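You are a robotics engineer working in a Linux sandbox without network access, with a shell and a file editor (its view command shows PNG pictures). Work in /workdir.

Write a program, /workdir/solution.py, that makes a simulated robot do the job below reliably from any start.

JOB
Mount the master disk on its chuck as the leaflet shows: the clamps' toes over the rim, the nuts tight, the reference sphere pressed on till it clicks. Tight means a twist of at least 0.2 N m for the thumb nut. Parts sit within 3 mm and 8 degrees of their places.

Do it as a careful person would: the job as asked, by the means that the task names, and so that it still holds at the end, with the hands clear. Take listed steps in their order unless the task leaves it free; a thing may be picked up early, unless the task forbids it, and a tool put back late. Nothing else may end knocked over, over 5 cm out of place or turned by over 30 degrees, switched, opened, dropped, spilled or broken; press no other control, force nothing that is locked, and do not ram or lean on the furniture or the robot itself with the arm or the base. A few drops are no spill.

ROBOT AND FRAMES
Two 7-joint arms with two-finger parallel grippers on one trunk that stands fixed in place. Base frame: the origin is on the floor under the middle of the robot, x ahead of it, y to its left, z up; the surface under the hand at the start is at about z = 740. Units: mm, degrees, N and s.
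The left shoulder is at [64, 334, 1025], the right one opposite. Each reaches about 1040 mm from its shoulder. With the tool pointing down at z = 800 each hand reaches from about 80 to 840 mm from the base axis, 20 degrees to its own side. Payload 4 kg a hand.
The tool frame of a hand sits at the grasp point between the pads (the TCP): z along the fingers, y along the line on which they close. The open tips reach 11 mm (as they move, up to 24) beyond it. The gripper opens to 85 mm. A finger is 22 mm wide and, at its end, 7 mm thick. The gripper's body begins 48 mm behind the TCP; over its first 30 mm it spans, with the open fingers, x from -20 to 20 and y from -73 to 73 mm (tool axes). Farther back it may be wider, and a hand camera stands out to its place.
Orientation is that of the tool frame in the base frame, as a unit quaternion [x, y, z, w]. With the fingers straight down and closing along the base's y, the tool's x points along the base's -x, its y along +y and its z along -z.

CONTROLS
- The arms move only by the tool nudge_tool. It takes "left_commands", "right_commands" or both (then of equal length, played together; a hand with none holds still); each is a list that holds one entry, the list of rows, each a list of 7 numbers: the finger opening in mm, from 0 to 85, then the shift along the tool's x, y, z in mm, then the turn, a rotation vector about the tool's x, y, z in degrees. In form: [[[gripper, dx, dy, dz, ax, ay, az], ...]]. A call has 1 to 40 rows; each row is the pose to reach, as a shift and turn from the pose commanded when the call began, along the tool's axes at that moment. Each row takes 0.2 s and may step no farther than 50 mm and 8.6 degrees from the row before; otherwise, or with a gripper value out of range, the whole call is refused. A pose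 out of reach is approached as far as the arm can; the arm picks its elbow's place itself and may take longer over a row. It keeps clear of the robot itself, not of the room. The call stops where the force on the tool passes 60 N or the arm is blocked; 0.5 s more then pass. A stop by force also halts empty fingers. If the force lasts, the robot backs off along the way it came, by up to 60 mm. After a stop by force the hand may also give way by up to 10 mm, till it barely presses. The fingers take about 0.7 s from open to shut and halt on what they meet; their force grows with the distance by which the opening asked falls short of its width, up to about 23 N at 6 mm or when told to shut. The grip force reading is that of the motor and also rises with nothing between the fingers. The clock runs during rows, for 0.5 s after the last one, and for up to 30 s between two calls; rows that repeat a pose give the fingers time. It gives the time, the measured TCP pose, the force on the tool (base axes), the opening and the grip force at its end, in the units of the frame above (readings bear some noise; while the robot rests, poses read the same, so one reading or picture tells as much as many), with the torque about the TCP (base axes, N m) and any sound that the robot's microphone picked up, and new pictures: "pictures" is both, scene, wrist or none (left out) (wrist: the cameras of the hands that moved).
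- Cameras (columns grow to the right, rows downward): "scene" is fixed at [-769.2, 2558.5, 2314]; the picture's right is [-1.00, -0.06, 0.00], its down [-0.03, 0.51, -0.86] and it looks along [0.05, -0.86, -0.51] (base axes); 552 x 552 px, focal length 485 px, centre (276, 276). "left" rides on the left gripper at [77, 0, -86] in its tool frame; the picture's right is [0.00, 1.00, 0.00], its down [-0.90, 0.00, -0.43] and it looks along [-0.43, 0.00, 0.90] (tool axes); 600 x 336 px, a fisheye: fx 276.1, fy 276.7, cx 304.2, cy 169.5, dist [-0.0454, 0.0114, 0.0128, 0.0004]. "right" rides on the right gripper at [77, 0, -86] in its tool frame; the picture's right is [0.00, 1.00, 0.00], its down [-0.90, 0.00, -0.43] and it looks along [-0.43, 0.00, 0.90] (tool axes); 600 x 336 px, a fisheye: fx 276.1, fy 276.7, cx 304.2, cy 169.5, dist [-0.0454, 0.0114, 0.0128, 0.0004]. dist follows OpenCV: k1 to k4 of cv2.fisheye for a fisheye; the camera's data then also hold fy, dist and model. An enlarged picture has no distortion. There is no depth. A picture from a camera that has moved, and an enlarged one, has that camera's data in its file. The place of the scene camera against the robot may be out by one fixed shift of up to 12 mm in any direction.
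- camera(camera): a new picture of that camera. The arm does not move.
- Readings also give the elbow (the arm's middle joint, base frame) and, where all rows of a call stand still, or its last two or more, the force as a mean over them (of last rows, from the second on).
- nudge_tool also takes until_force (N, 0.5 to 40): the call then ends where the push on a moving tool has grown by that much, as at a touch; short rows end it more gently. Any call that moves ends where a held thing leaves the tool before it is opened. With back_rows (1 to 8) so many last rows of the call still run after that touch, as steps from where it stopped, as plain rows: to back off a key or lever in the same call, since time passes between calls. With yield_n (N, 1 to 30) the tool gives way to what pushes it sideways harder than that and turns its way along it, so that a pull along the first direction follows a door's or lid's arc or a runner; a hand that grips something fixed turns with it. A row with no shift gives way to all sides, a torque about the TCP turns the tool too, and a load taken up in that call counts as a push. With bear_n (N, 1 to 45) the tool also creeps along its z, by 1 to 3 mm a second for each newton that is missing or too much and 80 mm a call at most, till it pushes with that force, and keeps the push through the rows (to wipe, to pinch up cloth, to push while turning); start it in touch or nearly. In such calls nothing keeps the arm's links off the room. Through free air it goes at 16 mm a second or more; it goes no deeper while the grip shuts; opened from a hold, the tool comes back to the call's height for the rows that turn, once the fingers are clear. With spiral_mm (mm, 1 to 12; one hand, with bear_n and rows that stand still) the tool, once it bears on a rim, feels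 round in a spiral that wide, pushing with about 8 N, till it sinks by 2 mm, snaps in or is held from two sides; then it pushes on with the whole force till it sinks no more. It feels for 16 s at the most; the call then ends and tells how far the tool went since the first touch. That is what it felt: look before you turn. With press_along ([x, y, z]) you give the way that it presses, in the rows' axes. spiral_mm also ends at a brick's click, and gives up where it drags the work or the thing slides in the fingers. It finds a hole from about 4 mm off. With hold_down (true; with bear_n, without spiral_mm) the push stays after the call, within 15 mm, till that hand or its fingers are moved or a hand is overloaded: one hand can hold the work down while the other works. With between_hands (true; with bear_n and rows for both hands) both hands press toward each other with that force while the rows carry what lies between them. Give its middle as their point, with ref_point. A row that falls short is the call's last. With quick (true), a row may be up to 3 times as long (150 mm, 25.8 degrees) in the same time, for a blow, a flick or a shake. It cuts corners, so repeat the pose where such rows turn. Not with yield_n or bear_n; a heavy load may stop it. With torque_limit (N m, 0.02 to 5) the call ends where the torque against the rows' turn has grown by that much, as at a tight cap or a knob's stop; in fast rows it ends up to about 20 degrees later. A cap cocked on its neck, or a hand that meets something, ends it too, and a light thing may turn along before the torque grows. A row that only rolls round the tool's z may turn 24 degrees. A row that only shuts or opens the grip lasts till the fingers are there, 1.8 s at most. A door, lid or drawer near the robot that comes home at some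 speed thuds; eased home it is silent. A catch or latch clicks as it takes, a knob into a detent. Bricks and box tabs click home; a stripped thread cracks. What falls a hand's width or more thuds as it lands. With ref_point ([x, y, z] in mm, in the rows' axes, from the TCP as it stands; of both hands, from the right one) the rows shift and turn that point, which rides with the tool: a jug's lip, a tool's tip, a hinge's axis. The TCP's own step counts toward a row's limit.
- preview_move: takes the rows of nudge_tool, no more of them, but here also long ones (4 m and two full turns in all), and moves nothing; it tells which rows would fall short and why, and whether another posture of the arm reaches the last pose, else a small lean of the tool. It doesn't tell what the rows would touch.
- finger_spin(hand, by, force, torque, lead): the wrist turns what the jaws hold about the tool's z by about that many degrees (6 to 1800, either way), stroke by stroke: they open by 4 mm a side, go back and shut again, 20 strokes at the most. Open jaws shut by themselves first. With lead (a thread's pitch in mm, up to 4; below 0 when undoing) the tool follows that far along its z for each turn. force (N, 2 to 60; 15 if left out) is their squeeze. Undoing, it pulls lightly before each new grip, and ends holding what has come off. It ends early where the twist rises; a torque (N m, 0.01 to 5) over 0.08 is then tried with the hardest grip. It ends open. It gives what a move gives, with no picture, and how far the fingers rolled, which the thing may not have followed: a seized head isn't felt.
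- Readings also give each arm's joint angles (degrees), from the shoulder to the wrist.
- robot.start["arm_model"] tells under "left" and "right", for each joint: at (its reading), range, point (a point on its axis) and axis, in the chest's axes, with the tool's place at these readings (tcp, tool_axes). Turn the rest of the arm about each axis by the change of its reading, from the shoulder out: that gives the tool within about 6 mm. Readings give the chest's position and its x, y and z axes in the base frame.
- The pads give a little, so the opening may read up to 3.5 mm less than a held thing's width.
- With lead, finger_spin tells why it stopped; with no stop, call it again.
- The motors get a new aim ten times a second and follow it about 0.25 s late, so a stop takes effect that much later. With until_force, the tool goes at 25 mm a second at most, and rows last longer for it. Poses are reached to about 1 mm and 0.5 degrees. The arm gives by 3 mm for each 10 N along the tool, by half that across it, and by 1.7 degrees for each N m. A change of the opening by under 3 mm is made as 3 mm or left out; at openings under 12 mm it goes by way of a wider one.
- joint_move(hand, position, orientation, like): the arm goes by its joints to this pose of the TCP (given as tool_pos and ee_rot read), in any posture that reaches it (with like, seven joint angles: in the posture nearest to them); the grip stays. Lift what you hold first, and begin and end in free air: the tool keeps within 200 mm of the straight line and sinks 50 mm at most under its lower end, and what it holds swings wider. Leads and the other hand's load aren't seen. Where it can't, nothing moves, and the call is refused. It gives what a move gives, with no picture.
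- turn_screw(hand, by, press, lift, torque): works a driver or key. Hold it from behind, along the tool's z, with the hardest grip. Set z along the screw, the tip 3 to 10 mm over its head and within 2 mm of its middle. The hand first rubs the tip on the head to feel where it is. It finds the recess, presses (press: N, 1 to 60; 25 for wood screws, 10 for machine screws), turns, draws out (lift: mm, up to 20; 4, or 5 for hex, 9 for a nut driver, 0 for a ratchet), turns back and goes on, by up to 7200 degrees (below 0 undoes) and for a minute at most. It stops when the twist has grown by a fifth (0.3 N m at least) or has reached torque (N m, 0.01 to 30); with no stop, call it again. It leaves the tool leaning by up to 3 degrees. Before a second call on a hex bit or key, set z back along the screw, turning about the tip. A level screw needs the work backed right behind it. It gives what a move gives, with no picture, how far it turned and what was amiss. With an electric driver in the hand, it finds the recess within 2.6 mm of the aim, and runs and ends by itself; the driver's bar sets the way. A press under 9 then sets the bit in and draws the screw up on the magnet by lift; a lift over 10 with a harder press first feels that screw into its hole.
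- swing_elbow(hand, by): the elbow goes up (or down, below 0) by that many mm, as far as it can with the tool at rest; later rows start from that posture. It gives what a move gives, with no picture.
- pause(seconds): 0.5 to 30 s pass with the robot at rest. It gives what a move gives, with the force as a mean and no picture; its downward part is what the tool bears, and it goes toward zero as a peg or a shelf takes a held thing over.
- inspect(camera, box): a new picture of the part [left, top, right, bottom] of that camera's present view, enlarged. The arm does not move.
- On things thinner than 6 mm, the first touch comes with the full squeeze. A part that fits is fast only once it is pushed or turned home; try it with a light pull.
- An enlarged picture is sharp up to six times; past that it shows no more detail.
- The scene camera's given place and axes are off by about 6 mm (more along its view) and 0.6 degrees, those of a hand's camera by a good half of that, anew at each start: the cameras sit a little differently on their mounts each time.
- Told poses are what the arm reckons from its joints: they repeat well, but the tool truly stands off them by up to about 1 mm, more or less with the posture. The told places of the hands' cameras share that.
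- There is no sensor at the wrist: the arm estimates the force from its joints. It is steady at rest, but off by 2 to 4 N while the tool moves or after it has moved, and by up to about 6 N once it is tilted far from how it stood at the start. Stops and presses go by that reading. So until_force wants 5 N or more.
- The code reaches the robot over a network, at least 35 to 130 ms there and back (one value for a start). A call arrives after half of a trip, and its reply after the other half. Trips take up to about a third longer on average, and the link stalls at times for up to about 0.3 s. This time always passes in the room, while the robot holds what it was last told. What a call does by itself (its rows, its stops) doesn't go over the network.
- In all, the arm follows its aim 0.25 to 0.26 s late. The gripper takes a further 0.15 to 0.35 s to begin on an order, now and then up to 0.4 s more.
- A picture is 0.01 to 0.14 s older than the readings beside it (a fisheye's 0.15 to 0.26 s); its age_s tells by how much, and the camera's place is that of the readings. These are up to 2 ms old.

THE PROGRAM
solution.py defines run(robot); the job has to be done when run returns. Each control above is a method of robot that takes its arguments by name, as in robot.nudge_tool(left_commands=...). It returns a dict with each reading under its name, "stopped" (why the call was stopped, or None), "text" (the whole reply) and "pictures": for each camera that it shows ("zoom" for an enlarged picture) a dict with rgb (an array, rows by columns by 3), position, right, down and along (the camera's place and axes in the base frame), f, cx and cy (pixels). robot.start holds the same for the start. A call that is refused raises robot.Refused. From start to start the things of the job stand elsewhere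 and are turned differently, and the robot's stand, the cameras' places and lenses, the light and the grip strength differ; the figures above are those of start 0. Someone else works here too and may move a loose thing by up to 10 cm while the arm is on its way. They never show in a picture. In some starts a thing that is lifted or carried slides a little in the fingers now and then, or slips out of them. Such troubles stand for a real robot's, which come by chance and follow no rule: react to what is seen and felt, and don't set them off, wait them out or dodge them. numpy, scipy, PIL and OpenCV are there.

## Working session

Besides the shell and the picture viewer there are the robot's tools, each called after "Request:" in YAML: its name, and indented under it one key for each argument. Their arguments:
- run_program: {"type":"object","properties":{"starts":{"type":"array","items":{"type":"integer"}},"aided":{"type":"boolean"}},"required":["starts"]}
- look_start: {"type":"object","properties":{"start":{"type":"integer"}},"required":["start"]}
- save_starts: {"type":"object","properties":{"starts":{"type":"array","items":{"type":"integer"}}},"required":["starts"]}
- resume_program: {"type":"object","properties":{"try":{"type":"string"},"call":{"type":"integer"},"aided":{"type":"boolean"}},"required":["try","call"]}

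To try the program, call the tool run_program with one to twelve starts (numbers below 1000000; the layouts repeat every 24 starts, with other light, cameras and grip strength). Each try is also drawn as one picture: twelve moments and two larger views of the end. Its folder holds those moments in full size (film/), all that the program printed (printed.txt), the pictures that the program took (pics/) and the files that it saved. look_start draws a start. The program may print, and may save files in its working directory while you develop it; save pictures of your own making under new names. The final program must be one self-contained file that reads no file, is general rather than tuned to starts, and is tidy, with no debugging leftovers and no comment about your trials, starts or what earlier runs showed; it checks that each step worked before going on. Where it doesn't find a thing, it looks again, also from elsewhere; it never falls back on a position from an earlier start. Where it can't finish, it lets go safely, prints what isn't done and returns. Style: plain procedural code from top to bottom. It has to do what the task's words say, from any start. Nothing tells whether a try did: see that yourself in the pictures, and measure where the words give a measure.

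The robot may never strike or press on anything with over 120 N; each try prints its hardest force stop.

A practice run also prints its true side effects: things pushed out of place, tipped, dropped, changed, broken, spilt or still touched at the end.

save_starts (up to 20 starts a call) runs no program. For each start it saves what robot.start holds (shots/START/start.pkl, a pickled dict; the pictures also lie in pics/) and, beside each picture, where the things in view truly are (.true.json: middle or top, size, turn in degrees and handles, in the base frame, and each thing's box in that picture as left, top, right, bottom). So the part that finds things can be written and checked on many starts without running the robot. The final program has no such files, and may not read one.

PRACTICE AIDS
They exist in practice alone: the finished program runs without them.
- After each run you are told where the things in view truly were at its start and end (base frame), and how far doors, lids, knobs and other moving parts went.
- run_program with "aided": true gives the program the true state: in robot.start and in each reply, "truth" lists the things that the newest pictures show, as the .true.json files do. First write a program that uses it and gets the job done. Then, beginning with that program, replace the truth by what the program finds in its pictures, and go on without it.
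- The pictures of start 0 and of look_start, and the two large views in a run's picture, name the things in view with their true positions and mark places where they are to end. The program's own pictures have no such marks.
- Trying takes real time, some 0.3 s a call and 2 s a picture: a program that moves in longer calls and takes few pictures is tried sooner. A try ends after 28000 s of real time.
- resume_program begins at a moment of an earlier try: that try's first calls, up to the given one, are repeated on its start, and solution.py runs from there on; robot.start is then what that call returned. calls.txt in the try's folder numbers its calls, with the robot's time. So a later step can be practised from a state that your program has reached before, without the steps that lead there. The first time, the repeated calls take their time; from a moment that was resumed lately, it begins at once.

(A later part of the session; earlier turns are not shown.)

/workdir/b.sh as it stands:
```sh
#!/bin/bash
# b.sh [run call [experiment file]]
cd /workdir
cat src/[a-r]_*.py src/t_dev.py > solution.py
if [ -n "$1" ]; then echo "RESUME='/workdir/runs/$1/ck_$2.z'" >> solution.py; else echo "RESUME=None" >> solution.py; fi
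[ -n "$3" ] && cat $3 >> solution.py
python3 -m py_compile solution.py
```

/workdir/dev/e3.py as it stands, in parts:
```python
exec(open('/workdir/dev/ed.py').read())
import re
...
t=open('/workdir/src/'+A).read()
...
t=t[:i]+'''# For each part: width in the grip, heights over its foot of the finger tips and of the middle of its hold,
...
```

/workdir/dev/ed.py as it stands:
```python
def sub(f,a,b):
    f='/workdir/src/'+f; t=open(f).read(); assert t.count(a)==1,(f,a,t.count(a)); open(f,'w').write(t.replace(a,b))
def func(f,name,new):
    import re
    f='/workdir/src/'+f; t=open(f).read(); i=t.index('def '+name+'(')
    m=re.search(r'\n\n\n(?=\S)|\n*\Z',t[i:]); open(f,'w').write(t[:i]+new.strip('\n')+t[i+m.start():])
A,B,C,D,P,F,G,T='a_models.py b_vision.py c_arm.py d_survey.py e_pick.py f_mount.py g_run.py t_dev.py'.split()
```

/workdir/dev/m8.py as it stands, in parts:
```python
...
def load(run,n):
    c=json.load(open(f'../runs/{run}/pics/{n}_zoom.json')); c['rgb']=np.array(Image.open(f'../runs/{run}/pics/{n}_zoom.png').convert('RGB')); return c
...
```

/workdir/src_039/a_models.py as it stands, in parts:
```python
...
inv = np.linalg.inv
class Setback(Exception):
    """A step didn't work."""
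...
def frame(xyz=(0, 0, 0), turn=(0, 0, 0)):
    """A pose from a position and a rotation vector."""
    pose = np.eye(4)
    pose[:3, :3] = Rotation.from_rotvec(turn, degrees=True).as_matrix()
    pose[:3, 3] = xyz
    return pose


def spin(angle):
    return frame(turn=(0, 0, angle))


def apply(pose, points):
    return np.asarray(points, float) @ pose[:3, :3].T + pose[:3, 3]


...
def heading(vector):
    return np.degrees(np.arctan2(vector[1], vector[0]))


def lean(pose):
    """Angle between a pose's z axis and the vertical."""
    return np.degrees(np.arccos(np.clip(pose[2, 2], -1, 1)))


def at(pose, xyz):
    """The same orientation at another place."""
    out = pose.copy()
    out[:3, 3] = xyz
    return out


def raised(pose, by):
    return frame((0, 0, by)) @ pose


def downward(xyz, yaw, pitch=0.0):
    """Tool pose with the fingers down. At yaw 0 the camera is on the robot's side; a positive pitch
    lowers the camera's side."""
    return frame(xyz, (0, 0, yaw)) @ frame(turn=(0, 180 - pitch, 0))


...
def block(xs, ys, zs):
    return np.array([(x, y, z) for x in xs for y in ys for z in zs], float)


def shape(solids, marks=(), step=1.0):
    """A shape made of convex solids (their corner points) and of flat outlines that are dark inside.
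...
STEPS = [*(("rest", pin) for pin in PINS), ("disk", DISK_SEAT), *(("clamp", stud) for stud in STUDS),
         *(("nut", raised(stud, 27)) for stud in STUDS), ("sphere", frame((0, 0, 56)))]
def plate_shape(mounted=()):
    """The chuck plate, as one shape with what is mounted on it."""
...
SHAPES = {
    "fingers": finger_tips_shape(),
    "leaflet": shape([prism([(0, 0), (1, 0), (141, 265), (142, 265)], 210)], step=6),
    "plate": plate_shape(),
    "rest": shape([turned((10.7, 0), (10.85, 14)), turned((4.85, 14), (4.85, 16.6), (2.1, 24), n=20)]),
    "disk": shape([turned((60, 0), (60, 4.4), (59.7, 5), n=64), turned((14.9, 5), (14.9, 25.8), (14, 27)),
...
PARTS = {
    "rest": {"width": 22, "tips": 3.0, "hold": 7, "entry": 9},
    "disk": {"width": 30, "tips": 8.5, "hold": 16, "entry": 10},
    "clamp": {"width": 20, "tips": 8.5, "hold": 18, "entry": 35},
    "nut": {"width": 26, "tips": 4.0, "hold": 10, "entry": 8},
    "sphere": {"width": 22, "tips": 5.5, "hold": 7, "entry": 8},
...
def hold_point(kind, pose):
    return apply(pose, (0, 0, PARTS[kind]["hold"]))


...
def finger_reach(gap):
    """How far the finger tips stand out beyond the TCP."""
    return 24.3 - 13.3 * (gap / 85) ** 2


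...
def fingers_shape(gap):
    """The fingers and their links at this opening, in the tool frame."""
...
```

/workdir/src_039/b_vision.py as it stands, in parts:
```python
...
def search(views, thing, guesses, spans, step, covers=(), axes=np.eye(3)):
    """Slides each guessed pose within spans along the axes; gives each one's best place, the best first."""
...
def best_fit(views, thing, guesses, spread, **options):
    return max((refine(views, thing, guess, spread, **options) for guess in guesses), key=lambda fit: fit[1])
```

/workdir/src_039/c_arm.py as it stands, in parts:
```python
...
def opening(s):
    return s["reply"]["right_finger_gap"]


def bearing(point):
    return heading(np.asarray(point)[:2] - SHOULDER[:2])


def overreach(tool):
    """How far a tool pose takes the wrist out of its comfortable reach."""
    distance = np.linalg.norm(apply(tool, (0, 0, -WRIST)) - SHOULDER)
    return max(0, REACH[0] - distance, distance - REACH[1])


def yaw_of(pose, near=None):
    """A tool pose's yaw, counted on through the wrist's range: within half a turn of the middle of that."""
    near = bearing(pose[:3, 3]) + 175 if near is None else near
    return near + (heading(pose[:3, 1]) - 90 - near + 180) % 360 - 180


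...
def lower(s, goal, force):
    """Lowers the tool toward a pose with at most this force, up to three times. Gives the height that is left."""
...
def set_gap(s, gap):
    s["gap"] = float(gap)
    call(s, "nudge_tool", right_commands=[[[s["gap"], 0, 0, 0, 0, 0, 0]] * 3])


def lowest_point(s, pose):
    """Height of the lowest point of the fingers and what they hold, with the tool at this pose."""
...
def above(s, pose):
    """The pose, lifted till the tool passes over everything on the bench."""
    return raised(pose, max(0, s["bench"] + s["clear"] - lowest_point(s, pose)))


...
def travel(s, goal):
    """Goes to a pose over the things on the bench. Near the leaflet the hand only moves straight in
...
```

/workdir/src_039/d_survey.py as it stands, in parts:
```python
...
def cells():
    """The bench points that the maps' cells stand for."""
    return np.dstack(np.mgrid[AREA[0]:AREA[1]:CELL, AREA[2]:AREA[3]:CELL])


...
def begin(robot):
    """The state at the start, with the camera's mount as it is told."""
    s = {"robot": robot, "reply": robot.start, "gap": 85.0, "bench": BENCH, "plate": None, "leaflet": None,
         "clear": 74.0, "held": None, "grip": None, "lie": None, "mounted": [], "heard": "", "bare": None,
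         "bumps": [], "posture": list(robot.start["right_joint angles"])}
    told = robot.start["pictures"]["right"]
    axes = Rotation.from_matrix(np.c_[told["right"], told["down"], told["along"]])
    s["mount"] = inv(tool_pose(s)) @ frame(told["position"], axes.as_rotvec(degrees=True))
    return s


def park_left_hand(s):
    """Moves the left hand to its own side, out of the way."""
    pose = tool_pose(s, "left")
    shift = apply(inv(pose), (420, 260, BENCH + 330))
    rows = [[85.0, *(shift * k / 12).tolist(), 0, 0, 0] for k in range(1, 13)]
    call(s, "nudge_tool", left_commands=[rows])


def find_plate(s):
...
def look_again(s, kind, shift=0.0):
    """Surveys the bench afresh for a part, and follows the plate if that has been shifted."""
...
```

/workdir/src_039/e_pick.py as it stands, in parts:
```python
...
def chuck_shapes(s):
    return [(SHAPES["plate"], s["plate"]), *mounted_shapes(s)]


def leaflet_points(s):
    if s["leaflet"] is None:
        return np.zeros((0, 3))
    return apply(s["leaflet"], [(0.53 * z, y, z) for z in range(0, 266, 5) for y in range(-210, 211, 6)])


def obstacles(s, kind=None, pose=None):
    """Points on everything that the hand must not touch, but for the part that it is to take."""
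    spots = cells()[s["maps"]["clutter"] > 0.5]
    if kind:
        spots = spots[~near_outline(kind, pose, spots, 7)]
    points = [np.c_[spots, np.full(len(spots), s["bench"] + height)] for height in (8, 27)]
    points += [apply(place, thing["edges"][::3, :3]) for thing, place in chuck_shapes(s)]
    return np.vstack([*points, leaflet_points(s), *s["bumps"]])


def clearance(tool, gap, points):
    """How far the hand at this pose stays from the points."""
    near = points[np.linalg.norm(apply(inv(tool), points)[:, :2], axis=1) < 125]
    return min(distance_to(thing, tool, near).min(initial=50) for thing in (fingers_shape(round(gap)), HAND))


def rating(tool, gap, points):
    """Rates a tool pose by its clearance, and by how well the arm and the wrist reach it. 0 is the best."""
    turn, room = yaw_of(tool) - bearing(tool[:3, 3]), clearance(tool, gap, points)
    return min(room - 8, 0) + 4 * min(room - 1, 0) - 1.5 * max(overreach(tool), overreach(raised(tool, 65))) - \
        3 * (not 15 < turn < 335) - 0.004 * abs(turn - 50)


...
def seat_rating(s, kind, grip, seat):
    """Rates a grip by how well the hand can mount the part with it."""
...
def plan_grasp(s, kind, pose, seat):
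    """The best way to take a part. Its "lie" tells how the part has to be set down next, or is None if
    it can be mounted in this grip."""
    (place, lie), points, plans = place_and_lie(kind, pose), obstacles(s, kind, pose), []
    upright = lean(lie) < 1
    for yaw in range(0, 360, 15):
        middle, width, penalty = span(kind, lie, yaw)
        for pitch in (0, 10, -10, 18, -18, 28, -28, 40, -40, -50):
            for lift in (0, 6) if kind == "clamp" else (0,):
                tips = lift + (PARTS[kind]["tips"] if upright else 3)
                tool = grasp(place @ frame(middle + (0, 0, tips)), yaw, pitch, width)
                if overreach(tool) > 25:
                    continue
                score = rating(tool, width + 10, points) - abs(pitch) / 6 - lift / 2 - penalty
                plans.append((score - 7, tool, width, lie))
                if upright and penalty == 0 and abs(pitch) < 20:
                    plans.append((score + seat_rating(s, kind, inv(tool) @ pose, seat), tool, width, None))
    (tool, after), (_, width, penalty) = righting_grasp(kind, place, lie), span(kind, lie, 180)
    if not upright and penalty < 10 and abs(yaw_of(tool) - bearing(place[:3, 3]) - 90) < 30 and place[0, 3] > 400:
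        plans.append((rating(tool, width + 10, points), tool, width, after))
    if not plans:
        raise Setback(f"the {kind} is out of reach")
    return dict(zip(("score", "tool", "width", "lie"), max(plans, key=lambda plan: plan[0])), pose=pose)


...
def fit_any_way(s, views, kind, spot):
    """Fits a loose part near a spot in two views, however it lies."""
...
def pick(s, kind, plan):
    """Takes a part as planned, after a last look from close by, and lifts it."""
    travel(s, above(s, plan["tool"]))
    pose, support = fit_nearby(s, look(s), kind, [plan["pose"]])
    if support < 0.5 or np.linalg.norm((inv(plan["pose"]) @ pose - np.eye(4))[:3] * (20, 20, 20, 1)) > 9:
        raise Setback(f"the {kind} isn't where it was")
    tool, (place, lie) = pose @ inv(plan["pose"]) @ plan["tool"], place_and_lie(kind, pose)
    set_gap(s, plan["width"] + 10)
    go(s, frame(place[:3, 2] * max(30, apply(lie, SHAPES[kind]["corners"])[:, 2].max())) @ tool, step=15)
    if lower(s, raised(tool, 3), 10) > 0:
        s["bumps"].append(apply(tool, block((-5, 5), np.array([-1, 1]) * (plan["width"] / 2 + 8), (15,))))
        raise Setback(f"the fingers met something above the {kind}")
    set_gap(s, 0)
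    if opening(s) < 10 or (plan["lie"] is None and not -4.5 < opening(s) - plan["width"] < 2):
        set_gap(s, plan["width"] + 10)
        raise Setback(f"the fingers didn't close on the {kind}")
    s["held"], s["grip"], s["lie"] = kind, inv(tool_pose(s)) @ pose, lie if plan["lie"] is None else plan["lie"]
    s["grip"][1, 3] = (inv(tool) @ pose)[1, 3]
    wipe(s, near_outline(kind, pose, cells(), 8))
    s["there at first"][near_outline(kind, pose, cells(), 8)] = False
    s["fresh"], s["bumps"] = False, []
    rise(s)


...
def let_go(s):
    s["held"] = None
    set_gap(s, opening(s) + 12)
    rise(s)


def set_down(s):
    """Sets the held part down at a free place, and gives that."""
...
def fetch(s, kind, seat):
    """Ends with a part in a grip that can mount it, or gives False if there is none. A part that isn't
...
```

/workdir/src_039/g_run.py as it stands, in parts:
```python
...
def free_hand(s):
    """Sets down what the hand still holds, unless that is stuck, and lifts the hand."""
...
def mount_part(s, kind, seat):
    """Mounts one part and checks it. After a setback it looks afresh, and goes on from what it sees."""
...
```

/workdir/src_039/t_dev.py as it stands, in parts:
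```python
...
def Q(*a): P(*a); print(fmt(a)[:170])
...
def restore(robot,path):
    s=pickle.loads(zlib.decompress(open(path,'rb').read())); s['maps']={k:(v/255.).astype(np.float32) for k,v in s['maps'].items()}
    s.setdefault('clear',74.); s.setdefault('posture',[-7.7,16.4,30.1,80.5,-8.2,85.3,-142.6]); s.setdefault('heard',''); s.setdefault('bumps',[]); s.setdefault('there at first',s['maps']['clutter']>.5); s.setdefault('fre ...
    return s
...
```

```bash
cd /workdir && python3 - <<'EOF'
from PIL import Image,ImageDraw
ids=[697,737,740,744,782,785,789,827]
import glob
W=Image.new('RGB',(1600,800))
for k,i in enumerate(ids):
    f=glob.glob(f'runs/039_start230/pics/{i}_*.png')
    if not f: continue
    im=Image.open(f[0]).convert('RGB').resize((400,400)); ImageDraw.Draw(im).text((4,4),str(i),fill='red'); W.paste(im,(400*(k%4),400*(k//4)))
W.save('pics/m1.png')
EOF
sed -n '636,735p' runs/039_start230/calls.txt | awk '{printf "%s:%s%s ",$1,int($2),substr($4,1,1)}'
```

```text
636:1466p 637:1466i 638:1483n 639:1484p 640:1484i 641:1486n 642:1487n 643:1491n 644:1493n 645:1494n 646:1496n 647:1498n 648:1499n 649:1504n 650:1505n 651:1506p 652:1506c 653:1508n 654:1509p 655:1509c 656:1511n 657:1512p 658:1512c 659:1515n 660:1516p 661:1516c 662:1519n 663:1520p 664:1520c 665:1522n 666:1523p 667:1523c 668:1527n 669:1528p 670:1528i 671:1542n 672:1543n 673:1544n 674:1546p 675:1546i 676:1547n 677:1549n 678:1550p 679:1550i 680:1555n 681:1556p 682:1556i 683:1575n 684:1576p 685:1576i 686:1578n 687:1579n 688:1583n 689:1585n 690:1587n 691:1588n 692:1590n 693:1592n 694:1594n 695:1595p 696:1596c 697:1598n 698:1599p 699:1599c 700:1601n 701:1602p 702:1602c 703:1605n 704:1606p 705:1606c 706:1608n 707:1610p 708:1610c 709:1611n 710:1612p 711:1613c 712:1617n 713:1618p 714:1618i 715:1631n 716:1632n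 717:1633n 718:1634p 719:1635i 720:1636n 721:1638n 722:1639p 723:1639i 724:1644n 725:1646p 726:1646i 727:1662n 728:1663p 729:1664i 730:1666n 731:1667n 732:1670n 733:1672n 734:1674n 735:1676n 
```

View /workdir/pics/m1.png

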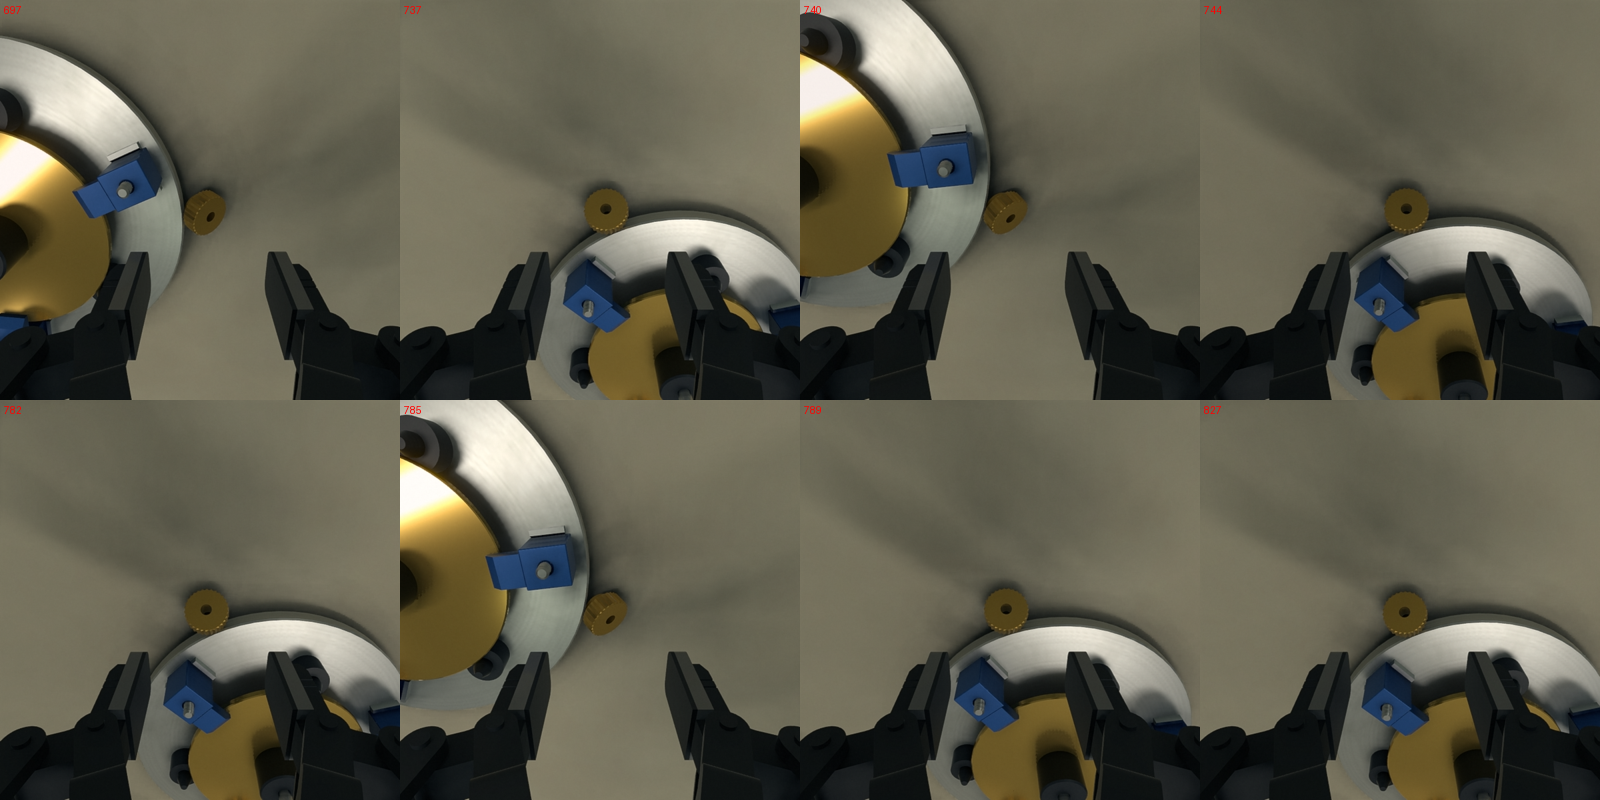

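```bash
cd /workdir && cat > dev/u1.py <<'EOF'
import sys,glob,json
exec(''.join(open(f).read() for f in sorted(glob.glob('/workdir/src/[a-r]_*.py'))))
from PIL import Image
def view(i):
    f=f'/workdir/runs/039_start230/pics/{i}_zoom.json'; j=json.load(open(f))
    v=dict(j,rgb=np.array(Image.open(f[:-4]+'png').convert('RGB')),covers=[])
    v['eye']=frame(j['position'],Rotation.from_matrix(np.c_[j['right'],j['down'],j['along']]).as_rotvec(degrees=True))
    v['bare']=np.median(v['rgb'][:150],(0,1)); return v
s=dict(bench=740.,plate=frame((668,-444,740),(0,0,15)),leaflet=None,bumps=[],mounted=STEPS[:9],clear=74.,maps={'clutter':np.zeros(cells().shape[:2])})
if __name__=='__main__':
    vs=[view(737),view(740)]
    for v in vs:   # remove the told mount's error through the plate
        th=plate_shape(STEPS[:7]); g=search([v],th,[raised(s['plate'],dz) for dz in range(-6,7,2)],(8,8,0),1)
        p,sp=best_fit([v],th,g[:2],(5,5,5,.6,.6,.6)); v['eye']=s['plate']@inv(p)@v['eye']; print(sp,(p-s['plate'])[:3,3].round(1))
    pose,sp=fit_any_way(s,vs,'nut',np.array([604.,-535]))
    print(pose[:3,3].round(1),lean(pose),heading(pose[:3,2]),sp,hold_point('nut',pose).round(1)); np.save('/tmp/nutpose.npy',pose)
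    pl=plan_grasp(s,'nut',pose,STEPS[9][1]); t=pl['tool']
    print(pl['score'],pl['width'],t[:3,3].round(1),'yaw',yaw_of(t),'turn',yaw_of(t)-bearing(t[:3,3]),'pitch',np.degrees(np.arcsin(-t[2,0])),'lie',lean(pl['lie']))
    print('clear',clearance(t,pl['width']+10,obstacles(s,'nut',pose)))
    for n,f in (('open',pl['width']+10),):
        c=apply(t,fingers_shape(round(f))['solids'][0]); c2=apply(t,fingers_shape(round(f))['solids'][1])
        for q in (c,c2): print([(round(np.linalg.norm(p[:2]-(668,-444)),1),round(p[2]-740,1)) for p in q])
    e=view(744)['eye']; print('744 cam',e[:3,3],heading(e[:3,0]))
EOF
python3 dev/u1.py
```

```text
0.6102023699168766 [-0.4  4.3 -4. ]
0.745723968890392 [-2.8 -2.2 -4.4]
[ 606.4 -533.   744. ] 35.74988139222478 -146.63600445635618 0.6956419604840747 [ 601.5 -536.2  752.1]
-26.9128598481651 26.478843097923267 [ 601.6 -536.3  765.3] yaw 48.36399554364385 turn 68.94057581927066 pitch 1.0211051170508178e-14 lie 35.74988139222478
clear 2.1629024551119826
[(np.float64(101.8), np.float64(41.4)), (np.float64(101.8), np.float64(2.4)), (np.float64(102.5), np.float64(41.4)), (np.float64(102.5), np.float64(2.4)), (np.float64(124.7), np.float64(41.4)), (np.float64(124.7), np.float64(2.4)), (np.float64(125.3), np.float64(41.4)), (np.float64(125.3), np.float64(2.4))]
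[(np.float64(105.8), np.float64(41.4)), (np.float64(105.8), np.float64(2.4)), (np.float64(108.1), np.float64(41.4)), (np.float64(108.1), np.float64(2.4)), (np.float64(128.0), np.float64(41.4)), (np.float64(128.0), np.float64(2.4)), (np.float64(130.0), np.float64(41.4)), (np.float64(130.0), np.float64(2.4))]
744 cam [ 539.1 -580.4  917.1] 125.6654445801563
```

```bash
cd /workdir && cat > /tmp/e1.py <<'EOF'
exec(open('/workdir/dev/ed.py').read())
func(P,'grasp','''
def grasp(spot, yaw, pitch, width, aside=0.0):
    """Tool pose that has the shut finger tips down to a spot. Leaning pads have their lower corner on it;
    aside moves the spot across the pads."""
    tool, slope = downward((0, 0, 0), yaw, pitch), np.sin(np.radians(pitch))
    off_centre = np.clip(pitch / 5 + aside, -6, 6)
    height = 5 + 6 * abs(slope) - off_centre * slope
    return spot @ at(tool, (0, 0, height) - apply(tool, (off_centre, 0, finger_reach(width) - 5)))


def tip_corners(tool, width):
    return apply(tool, block((-11, 11), (-width / 2 - 8, width / 2 + 8), (finger_reach(width),)))


def likeness_to_failed(s, tool, width):
    """Grows the nearer the finger tips come to where they were in the grasps that have failed."""
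    corners = tip_corners(tool, width)
    return sum(max(0, 15 - KDTree(failed).query(corners)[0].max()) for failed in s["failed"])
''')
sub(P,'''        for pitch in (0, 10, -10, 18, -18, 28, -28, 40, -40, -50):
            for lift in (0, 6) if kind == "clamp" else (0,):
                tips = lift + (PARTS[kind]["tips"] if upright else 3)
                tool = grasp(place @ frame(middle + (0, 0, tips)), yaw, pitch, width)
                if overreach(tool) > 25:
                    continue
                score = rating(tool, width + 10, points) - abs(pitch) / 6 - lift / 2 - penalty
                plans.append((score - 7, tool, width, lie))
                if upright and penalty == 0 and abs(pitch) < 20:
                    plans.append((score + seat_rating(s, kind, inv(tool) @ pose, seat), tool, width, None))
''','''        for pitch, lift, aside in product((0, 10, -10, 18, -18, 28, -28, 40, -40, -50), lifts, (0, 6, -6)):
            tips = lift + (PARTS[kind]["tips"] if upright else 3)
            tool = grasp(place @ frame(middle + (0, 0, tips)), yaw, pitch, width, aside)
            if overreach(tool) > 25 or (aside and abs(pitch) > 20):
                continue
            score = rating(tool, width + 10, points) - abs(pitch) / 6 - (lift + abs(aside)) / 2 - penalty
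            plans.append((score - 7, tool, width, lie))
            if upright and penalty == 0 and aside == 0 and abs(pitch) < 20:
                plans.append((score + seat_rating(s, kind, inv(tool) @ pose, seat), tool, width, None))
''')
sub(P,'''    upright = lean(lie) < 1
    for yaw in range(0, 360, 15):''','''    upright, lifts = lean(lie) < 1, (0, 6) if kind == "clamp" else (0,)
    for yaw in range(0, 360, 15):''')
sub(P,'''    return dict(zip(("score", "tool", "width", "lie"), max(plans, key=lambda plan: plan[0])), pose=pose)
''','''    best = max(plans, key=lambda plan: plan[0] - likeness_to_failed(s, *plan[1:3]))
    return dict(zip(("score", "tool", "width", "lie"), best), pose=pose)
''')
sub(P,'''        s["bumps"].append(apply(tool, block((-5, 5), np.array([-1, 1]) * (plan["width"] / 2 + 8), (15,))))
        raise''','''        s["failed"].append(tip_corners(tool, plan["width"]))
        raise''')
sub(P,'''        set_gap(s, plan["width"] + 10)
        raise Setback(f"the fingers didn't''','''        s["failed"].append(tip_corners(tool, plan["width"]))
        set_gap(s, plan["width"] + 10)
        raise Setback(f"the fingers didn't''')
sub(P,'''s["fresh"], s["bumps"] = False, []''','''s["fresh"], s["bumps"], s["failed"] = False, [], []''')
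sub(D,'''"bumps": [], "posture"''','''"bumps": [], "failed": [], "posture"''')
sub(T,"s.setdefault('bumps',[]);","s.setdefault('bumps',[]); s.setdefault('failed',[]);")
EOF
python3 /tmp/e1.py && sed -i 's/bumps=\[\],/bumps=[],failed=[],/' dev/u1.py && cat > dev/u2.py <<'EOF'
import time
exec(open('/workdir/dev/u1.py').read().split("if __name__")[0])
pose=np.load('/tmp/nutpose.npy')
for k in range(6):
    t0=time.time(); pl=plan_grasp(s,'nut',pose,STEPS[9][1]); t=pl['tool']
    print(round(pl['score'],1),round(pl['width'],1),t[:3,3].round(1),'yaw',round(yaw_of(t)),'pitch',round(np.degrees(np.arcsin(-t[2,0]))),'clear',round(clearance(t,pl['width']+10,obstacles(s,'nut',pose)),1),round(time.time()-t0,1),'s')
    s['failed'].append(tip_corners(t,pl['width']))
for p in (30,-30,10):
    for a in (0,6,-6):
        t=grasp(np.eye(4),0,p,26,a); c=apply(t,[(6,0,finger_reach(26)-5),(-6,0,finger_reach(26)-5)]); print(p,a,round(c[:,2].min()-5,2),end='; ')
EOF
python3 dev/u2.py; echo; cat dev/x4.py
```

```text
-15.7 26 [ 596.5 -539.5  765.3] yaw 33 pitch 0 clear 2.3 2.0 s
-25.4 27.0 [ 599.  -541.7  765.2] yaw 63 pitch 0 clear 6.8 2.0 s
-28.2 26.8 [ 601.6 -536.1  765.2] yaw 153 pitch 0 clear 1.3 2.1 s
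-17.9 26 [ 599.2 -537.8  766.1] yaw 33 pitch -10 clear 1.8 2.1 s
-30.2 26.4 [ 597.1 -532.2  765.3] yaw 138 pitch 0 clear 2.2 2.1 s
-33.4 26.5 [ 600.9 -537.2  766. ] yaw 48 pitch 10 clear 0.3 2.2 s
30 0 0.0; 30 6 0.0; 30 -6 0.0; -30 0 0.0; -30 6 0.0; -30 -6 0.0; 10 0 0.0; 10 6 0.0; 10 -6 0.0; 
DROPS={0,2,3,4,6,7,9,10}
_dev=dev
def dev(robot):
    r=_dev(robot); G=globals(); b0=G['bring_over']; done=set(); rng=np.random.default_rng(int(robot.start['right_tool_pos'][0]*10))
    def bo(s,seat):
        n=len(s['mounted'])
        if n in DROPS and n not in done:
            done.add(n); a=tool_pose(s); b=(s['plate']@seat)[:3,3]; d=b[:2]-a[:2,3]; t=rng.uniform(0.3,1.0)
            p=np.r_[a[:2,3]+t*d,a[2,3]]; k=0.3 if s['held']=='disk' else 1
            g=above(s,frame(p,(*rng.uniform(-25*k,25*k,2),0))@at(a,0))
            if overreach(g)>0 or clearance(g,50,leaflet_points(s))<10: g=at(a,p)
            try: travel(s,g)
            except Setback: pass
            s['gap']=60.; u=d/np.linalg.norm(d)*rng.uniform(0,50)*(t<0.85)
            o=tool_pose(s); follow(s,[frame((*(u*j/4),0))@o for j in range(1,5)])
            P(' DROP',s['held'],(p-s['plate'][:3,3])[:2]); CK['dropped']=s['held']; s['held']=None
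            raise Setback('test drop')
        return b0(s,seat)
    G['bring_over']=bo
    s0=G['survey']
    def sv(s,shift=0.):
        s0(s,shift); seen={}
        for v in LOG[-6:]:
            for t in v['truth'] or []:
                if CK.get('dropped') and t['name'].split()[-1]==CK['dropped']: seen[tuple(np.round(t['centre']).astype(int).tolist())]=round(t.get('tilt',0) or 0)
        if seen: P('  truth',seen)
    G['survey']=sv
    return r
```

```bash
cd /workdir && cat > /tmp/e1.py <<'EOF'
exec(open('/workdir/dev/ed.py').read())
sub(P,'''def leaflet_points(s):''','''def chuck_points(s):
    return np.vstack([apply(place, thing["edges"][::3, :3]) for thing, place in chuck_shapes(s)])


def leaflet_points(s):''')
sub(P,'''    points += [apply(place, thing["edges"][::3, :3]) for thing, place in chuck_shapes(s)]
    return np.vstack([*points, leaflet_points(s), *s["bumps"]])''','''    return np.vstack([*points, chuck_points(s), leaflet_points(s), *s["bumps"]])''')
sub(P,'''    upright, lifts = lean(lie) < 1, (0, 6) if kind == "clamp" else (0,)
''','''    upright, lifts, chuck = lean(lie) < 1, (0, 6) if kind == "clamp" else (0,), chuck_points(s)
''')
sub(P,'''            score = rating(tool, width + 10, points) - abs(pitch) / 6 - (lift + abs(aside)) / 2 - penalty
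''','''            score = rating(tool, width + 10, points) + 8 * min(clearance(tool, width + 10, chuck) - 2, 0) - \\
                abs(pitch) / 6 - (lift + abs(aside)) / 2 - penalty
''')
sub(P,'''    """The best way to take a part. Its "lie" tells how the part has to be set down next, or is None if
    it can be mounted in this grip."""''','''    """The best way to take a part. Its "lie" tells how the part has to be set down next, or is None if
    it can be mounted in this grip. The chuck's place is known exactly, so touching it weighs most."""''')
EOF
python3 /tmp/e1.py && python3 dev/u2.py | head -6 && cat > dev/x9.py <<'EOF'
def real_run(robot):
    s=begin(robot); park_left_hand(s); find_plate(s); rng=np.random.default_rng(int(robot.start['right_tool_pos'][0]*10))
    if np.linalg.norm(s['plate'][:2,3]-(668,-444))<4:
        try:
            for kind,seat in STEPS: mount_part(s,kind,seat); s['mounted'].append((kind,seat))
        except Setback as e: print('STOP',e)
        return
    def at_rim():
        kind=s['held']; pts=obstacles(s); c=s['plate'][:3,3]; corners=SHAPES[kind]['corners']
        for k in range(300):
            a=rng.uniform(150,290); tilt=rng.choice([0,rng.uniform(30,45),rng.uniform(30,45)]); yaw=rng.uniform(-25,25)
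            for r in np.arange(108,135,1.):
                t=downward(c+r*spin(a)[:3,0],a+180+yaw,0); t=at(frame(turn=tilt*spin(a)[:3,1])@t,t[:3,3]); q=apply(t@s['grip'],corners)
                t=raised(t,s['bench']+2-min(q[:,2].min(),lowest_point(s,t))); q=apply(t@s['grip'],corners)
                if np.linalg.norm(q[q[:,2]<s['bench']+17,:2]-c[:2],axis=1).min()>101 and clearance(t,opening(s)+12,chuck_points(s))>1.5: break
            else: continue
            if overreach(t)==0 and overreach(raised(t,70))==0 and clearance(t,opening(s)+12,pts)>1.4 and KDTree(cells()[s['maps']['clutter']>.5]).query(q[:,:2])[0].min()>10:
                travel(s,above(s,t)); lower(s,raised(t,3),8); let_go(s); P(' RIM',kind,round(a),round(tilt),r); return
        P(' no rim place'); set_down(s)
    def regain(kind,seat):
        for attempt in range(5):
            try:
                if attempt or s.pop('lost',0): free_hand(s); look_again(s,kind)
                ok=fetch(s,kind,seat); Q('got' if ok else 'NONE',kind,'attempt',attempt); return ok
            except Setback as e: pass
        Q('FAILED',kind); return False
    G=globals(); f0=G['candidates']
    G['candidates']=lambda s_,kind: sorted(f0(s_,kind),key=lambda p: s_['plate'] is not None and np.linalg.norm(p-s_['plate'][:2,3])>135)
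    fp=G['wanted']; G['wanted']=lambda s_,kind: 1 if s.get('one') else fp(s_,kind)
    for kind,seat in STEPS[:7]: mount_part(s,kind,seat); s['mounted'].append((kind,seat))
    for kind,seat,n in (('nut',STEPS[7][1],3),('sphere',STEPS[10][1],2)):
        s['clear']=108. if kind=='sphere' else 74.; s['one']=0
        if not regain(kind,seat): continue
        s['one']=1
        for k in range(n):
            try: at_rim()
            except Setback as e: P(' rim setback',e)
            s['lost']=1
            if not regain(kind,seat): break
        try: free_hand(s)
        except Setback: pass
        s['lost']=1
EOF
./b.sh "" "" dev/x9.py
```

```text
-15.7 26 [ 596.5 -539.5  765.3] yaw 33 pitch 0 clear 2.3 3.8 s
-25.4 27.0 [ 599.  -541.7  765.2] yaw 63 pitch 0 clear 6.8 3.9 s
-30.2 26.4 [ 597.1 -532.2  765.3] yaw 138 pitch 0 clear 2.2 3.9 s
-30.4 26.8 [ 606.9 -538.8  765.2] yaw 153 pitch 0 clear 2.1 4.0 s
-15.7 26 [ 596.5 -539.5  765.3] yaw 33 pitch 0 clear 2.3 4.0 s
-26.9 26.5 [ 601.6 -536.3  765.3] yaw 48 pitch 0 clear 2.2 4.1 s
```

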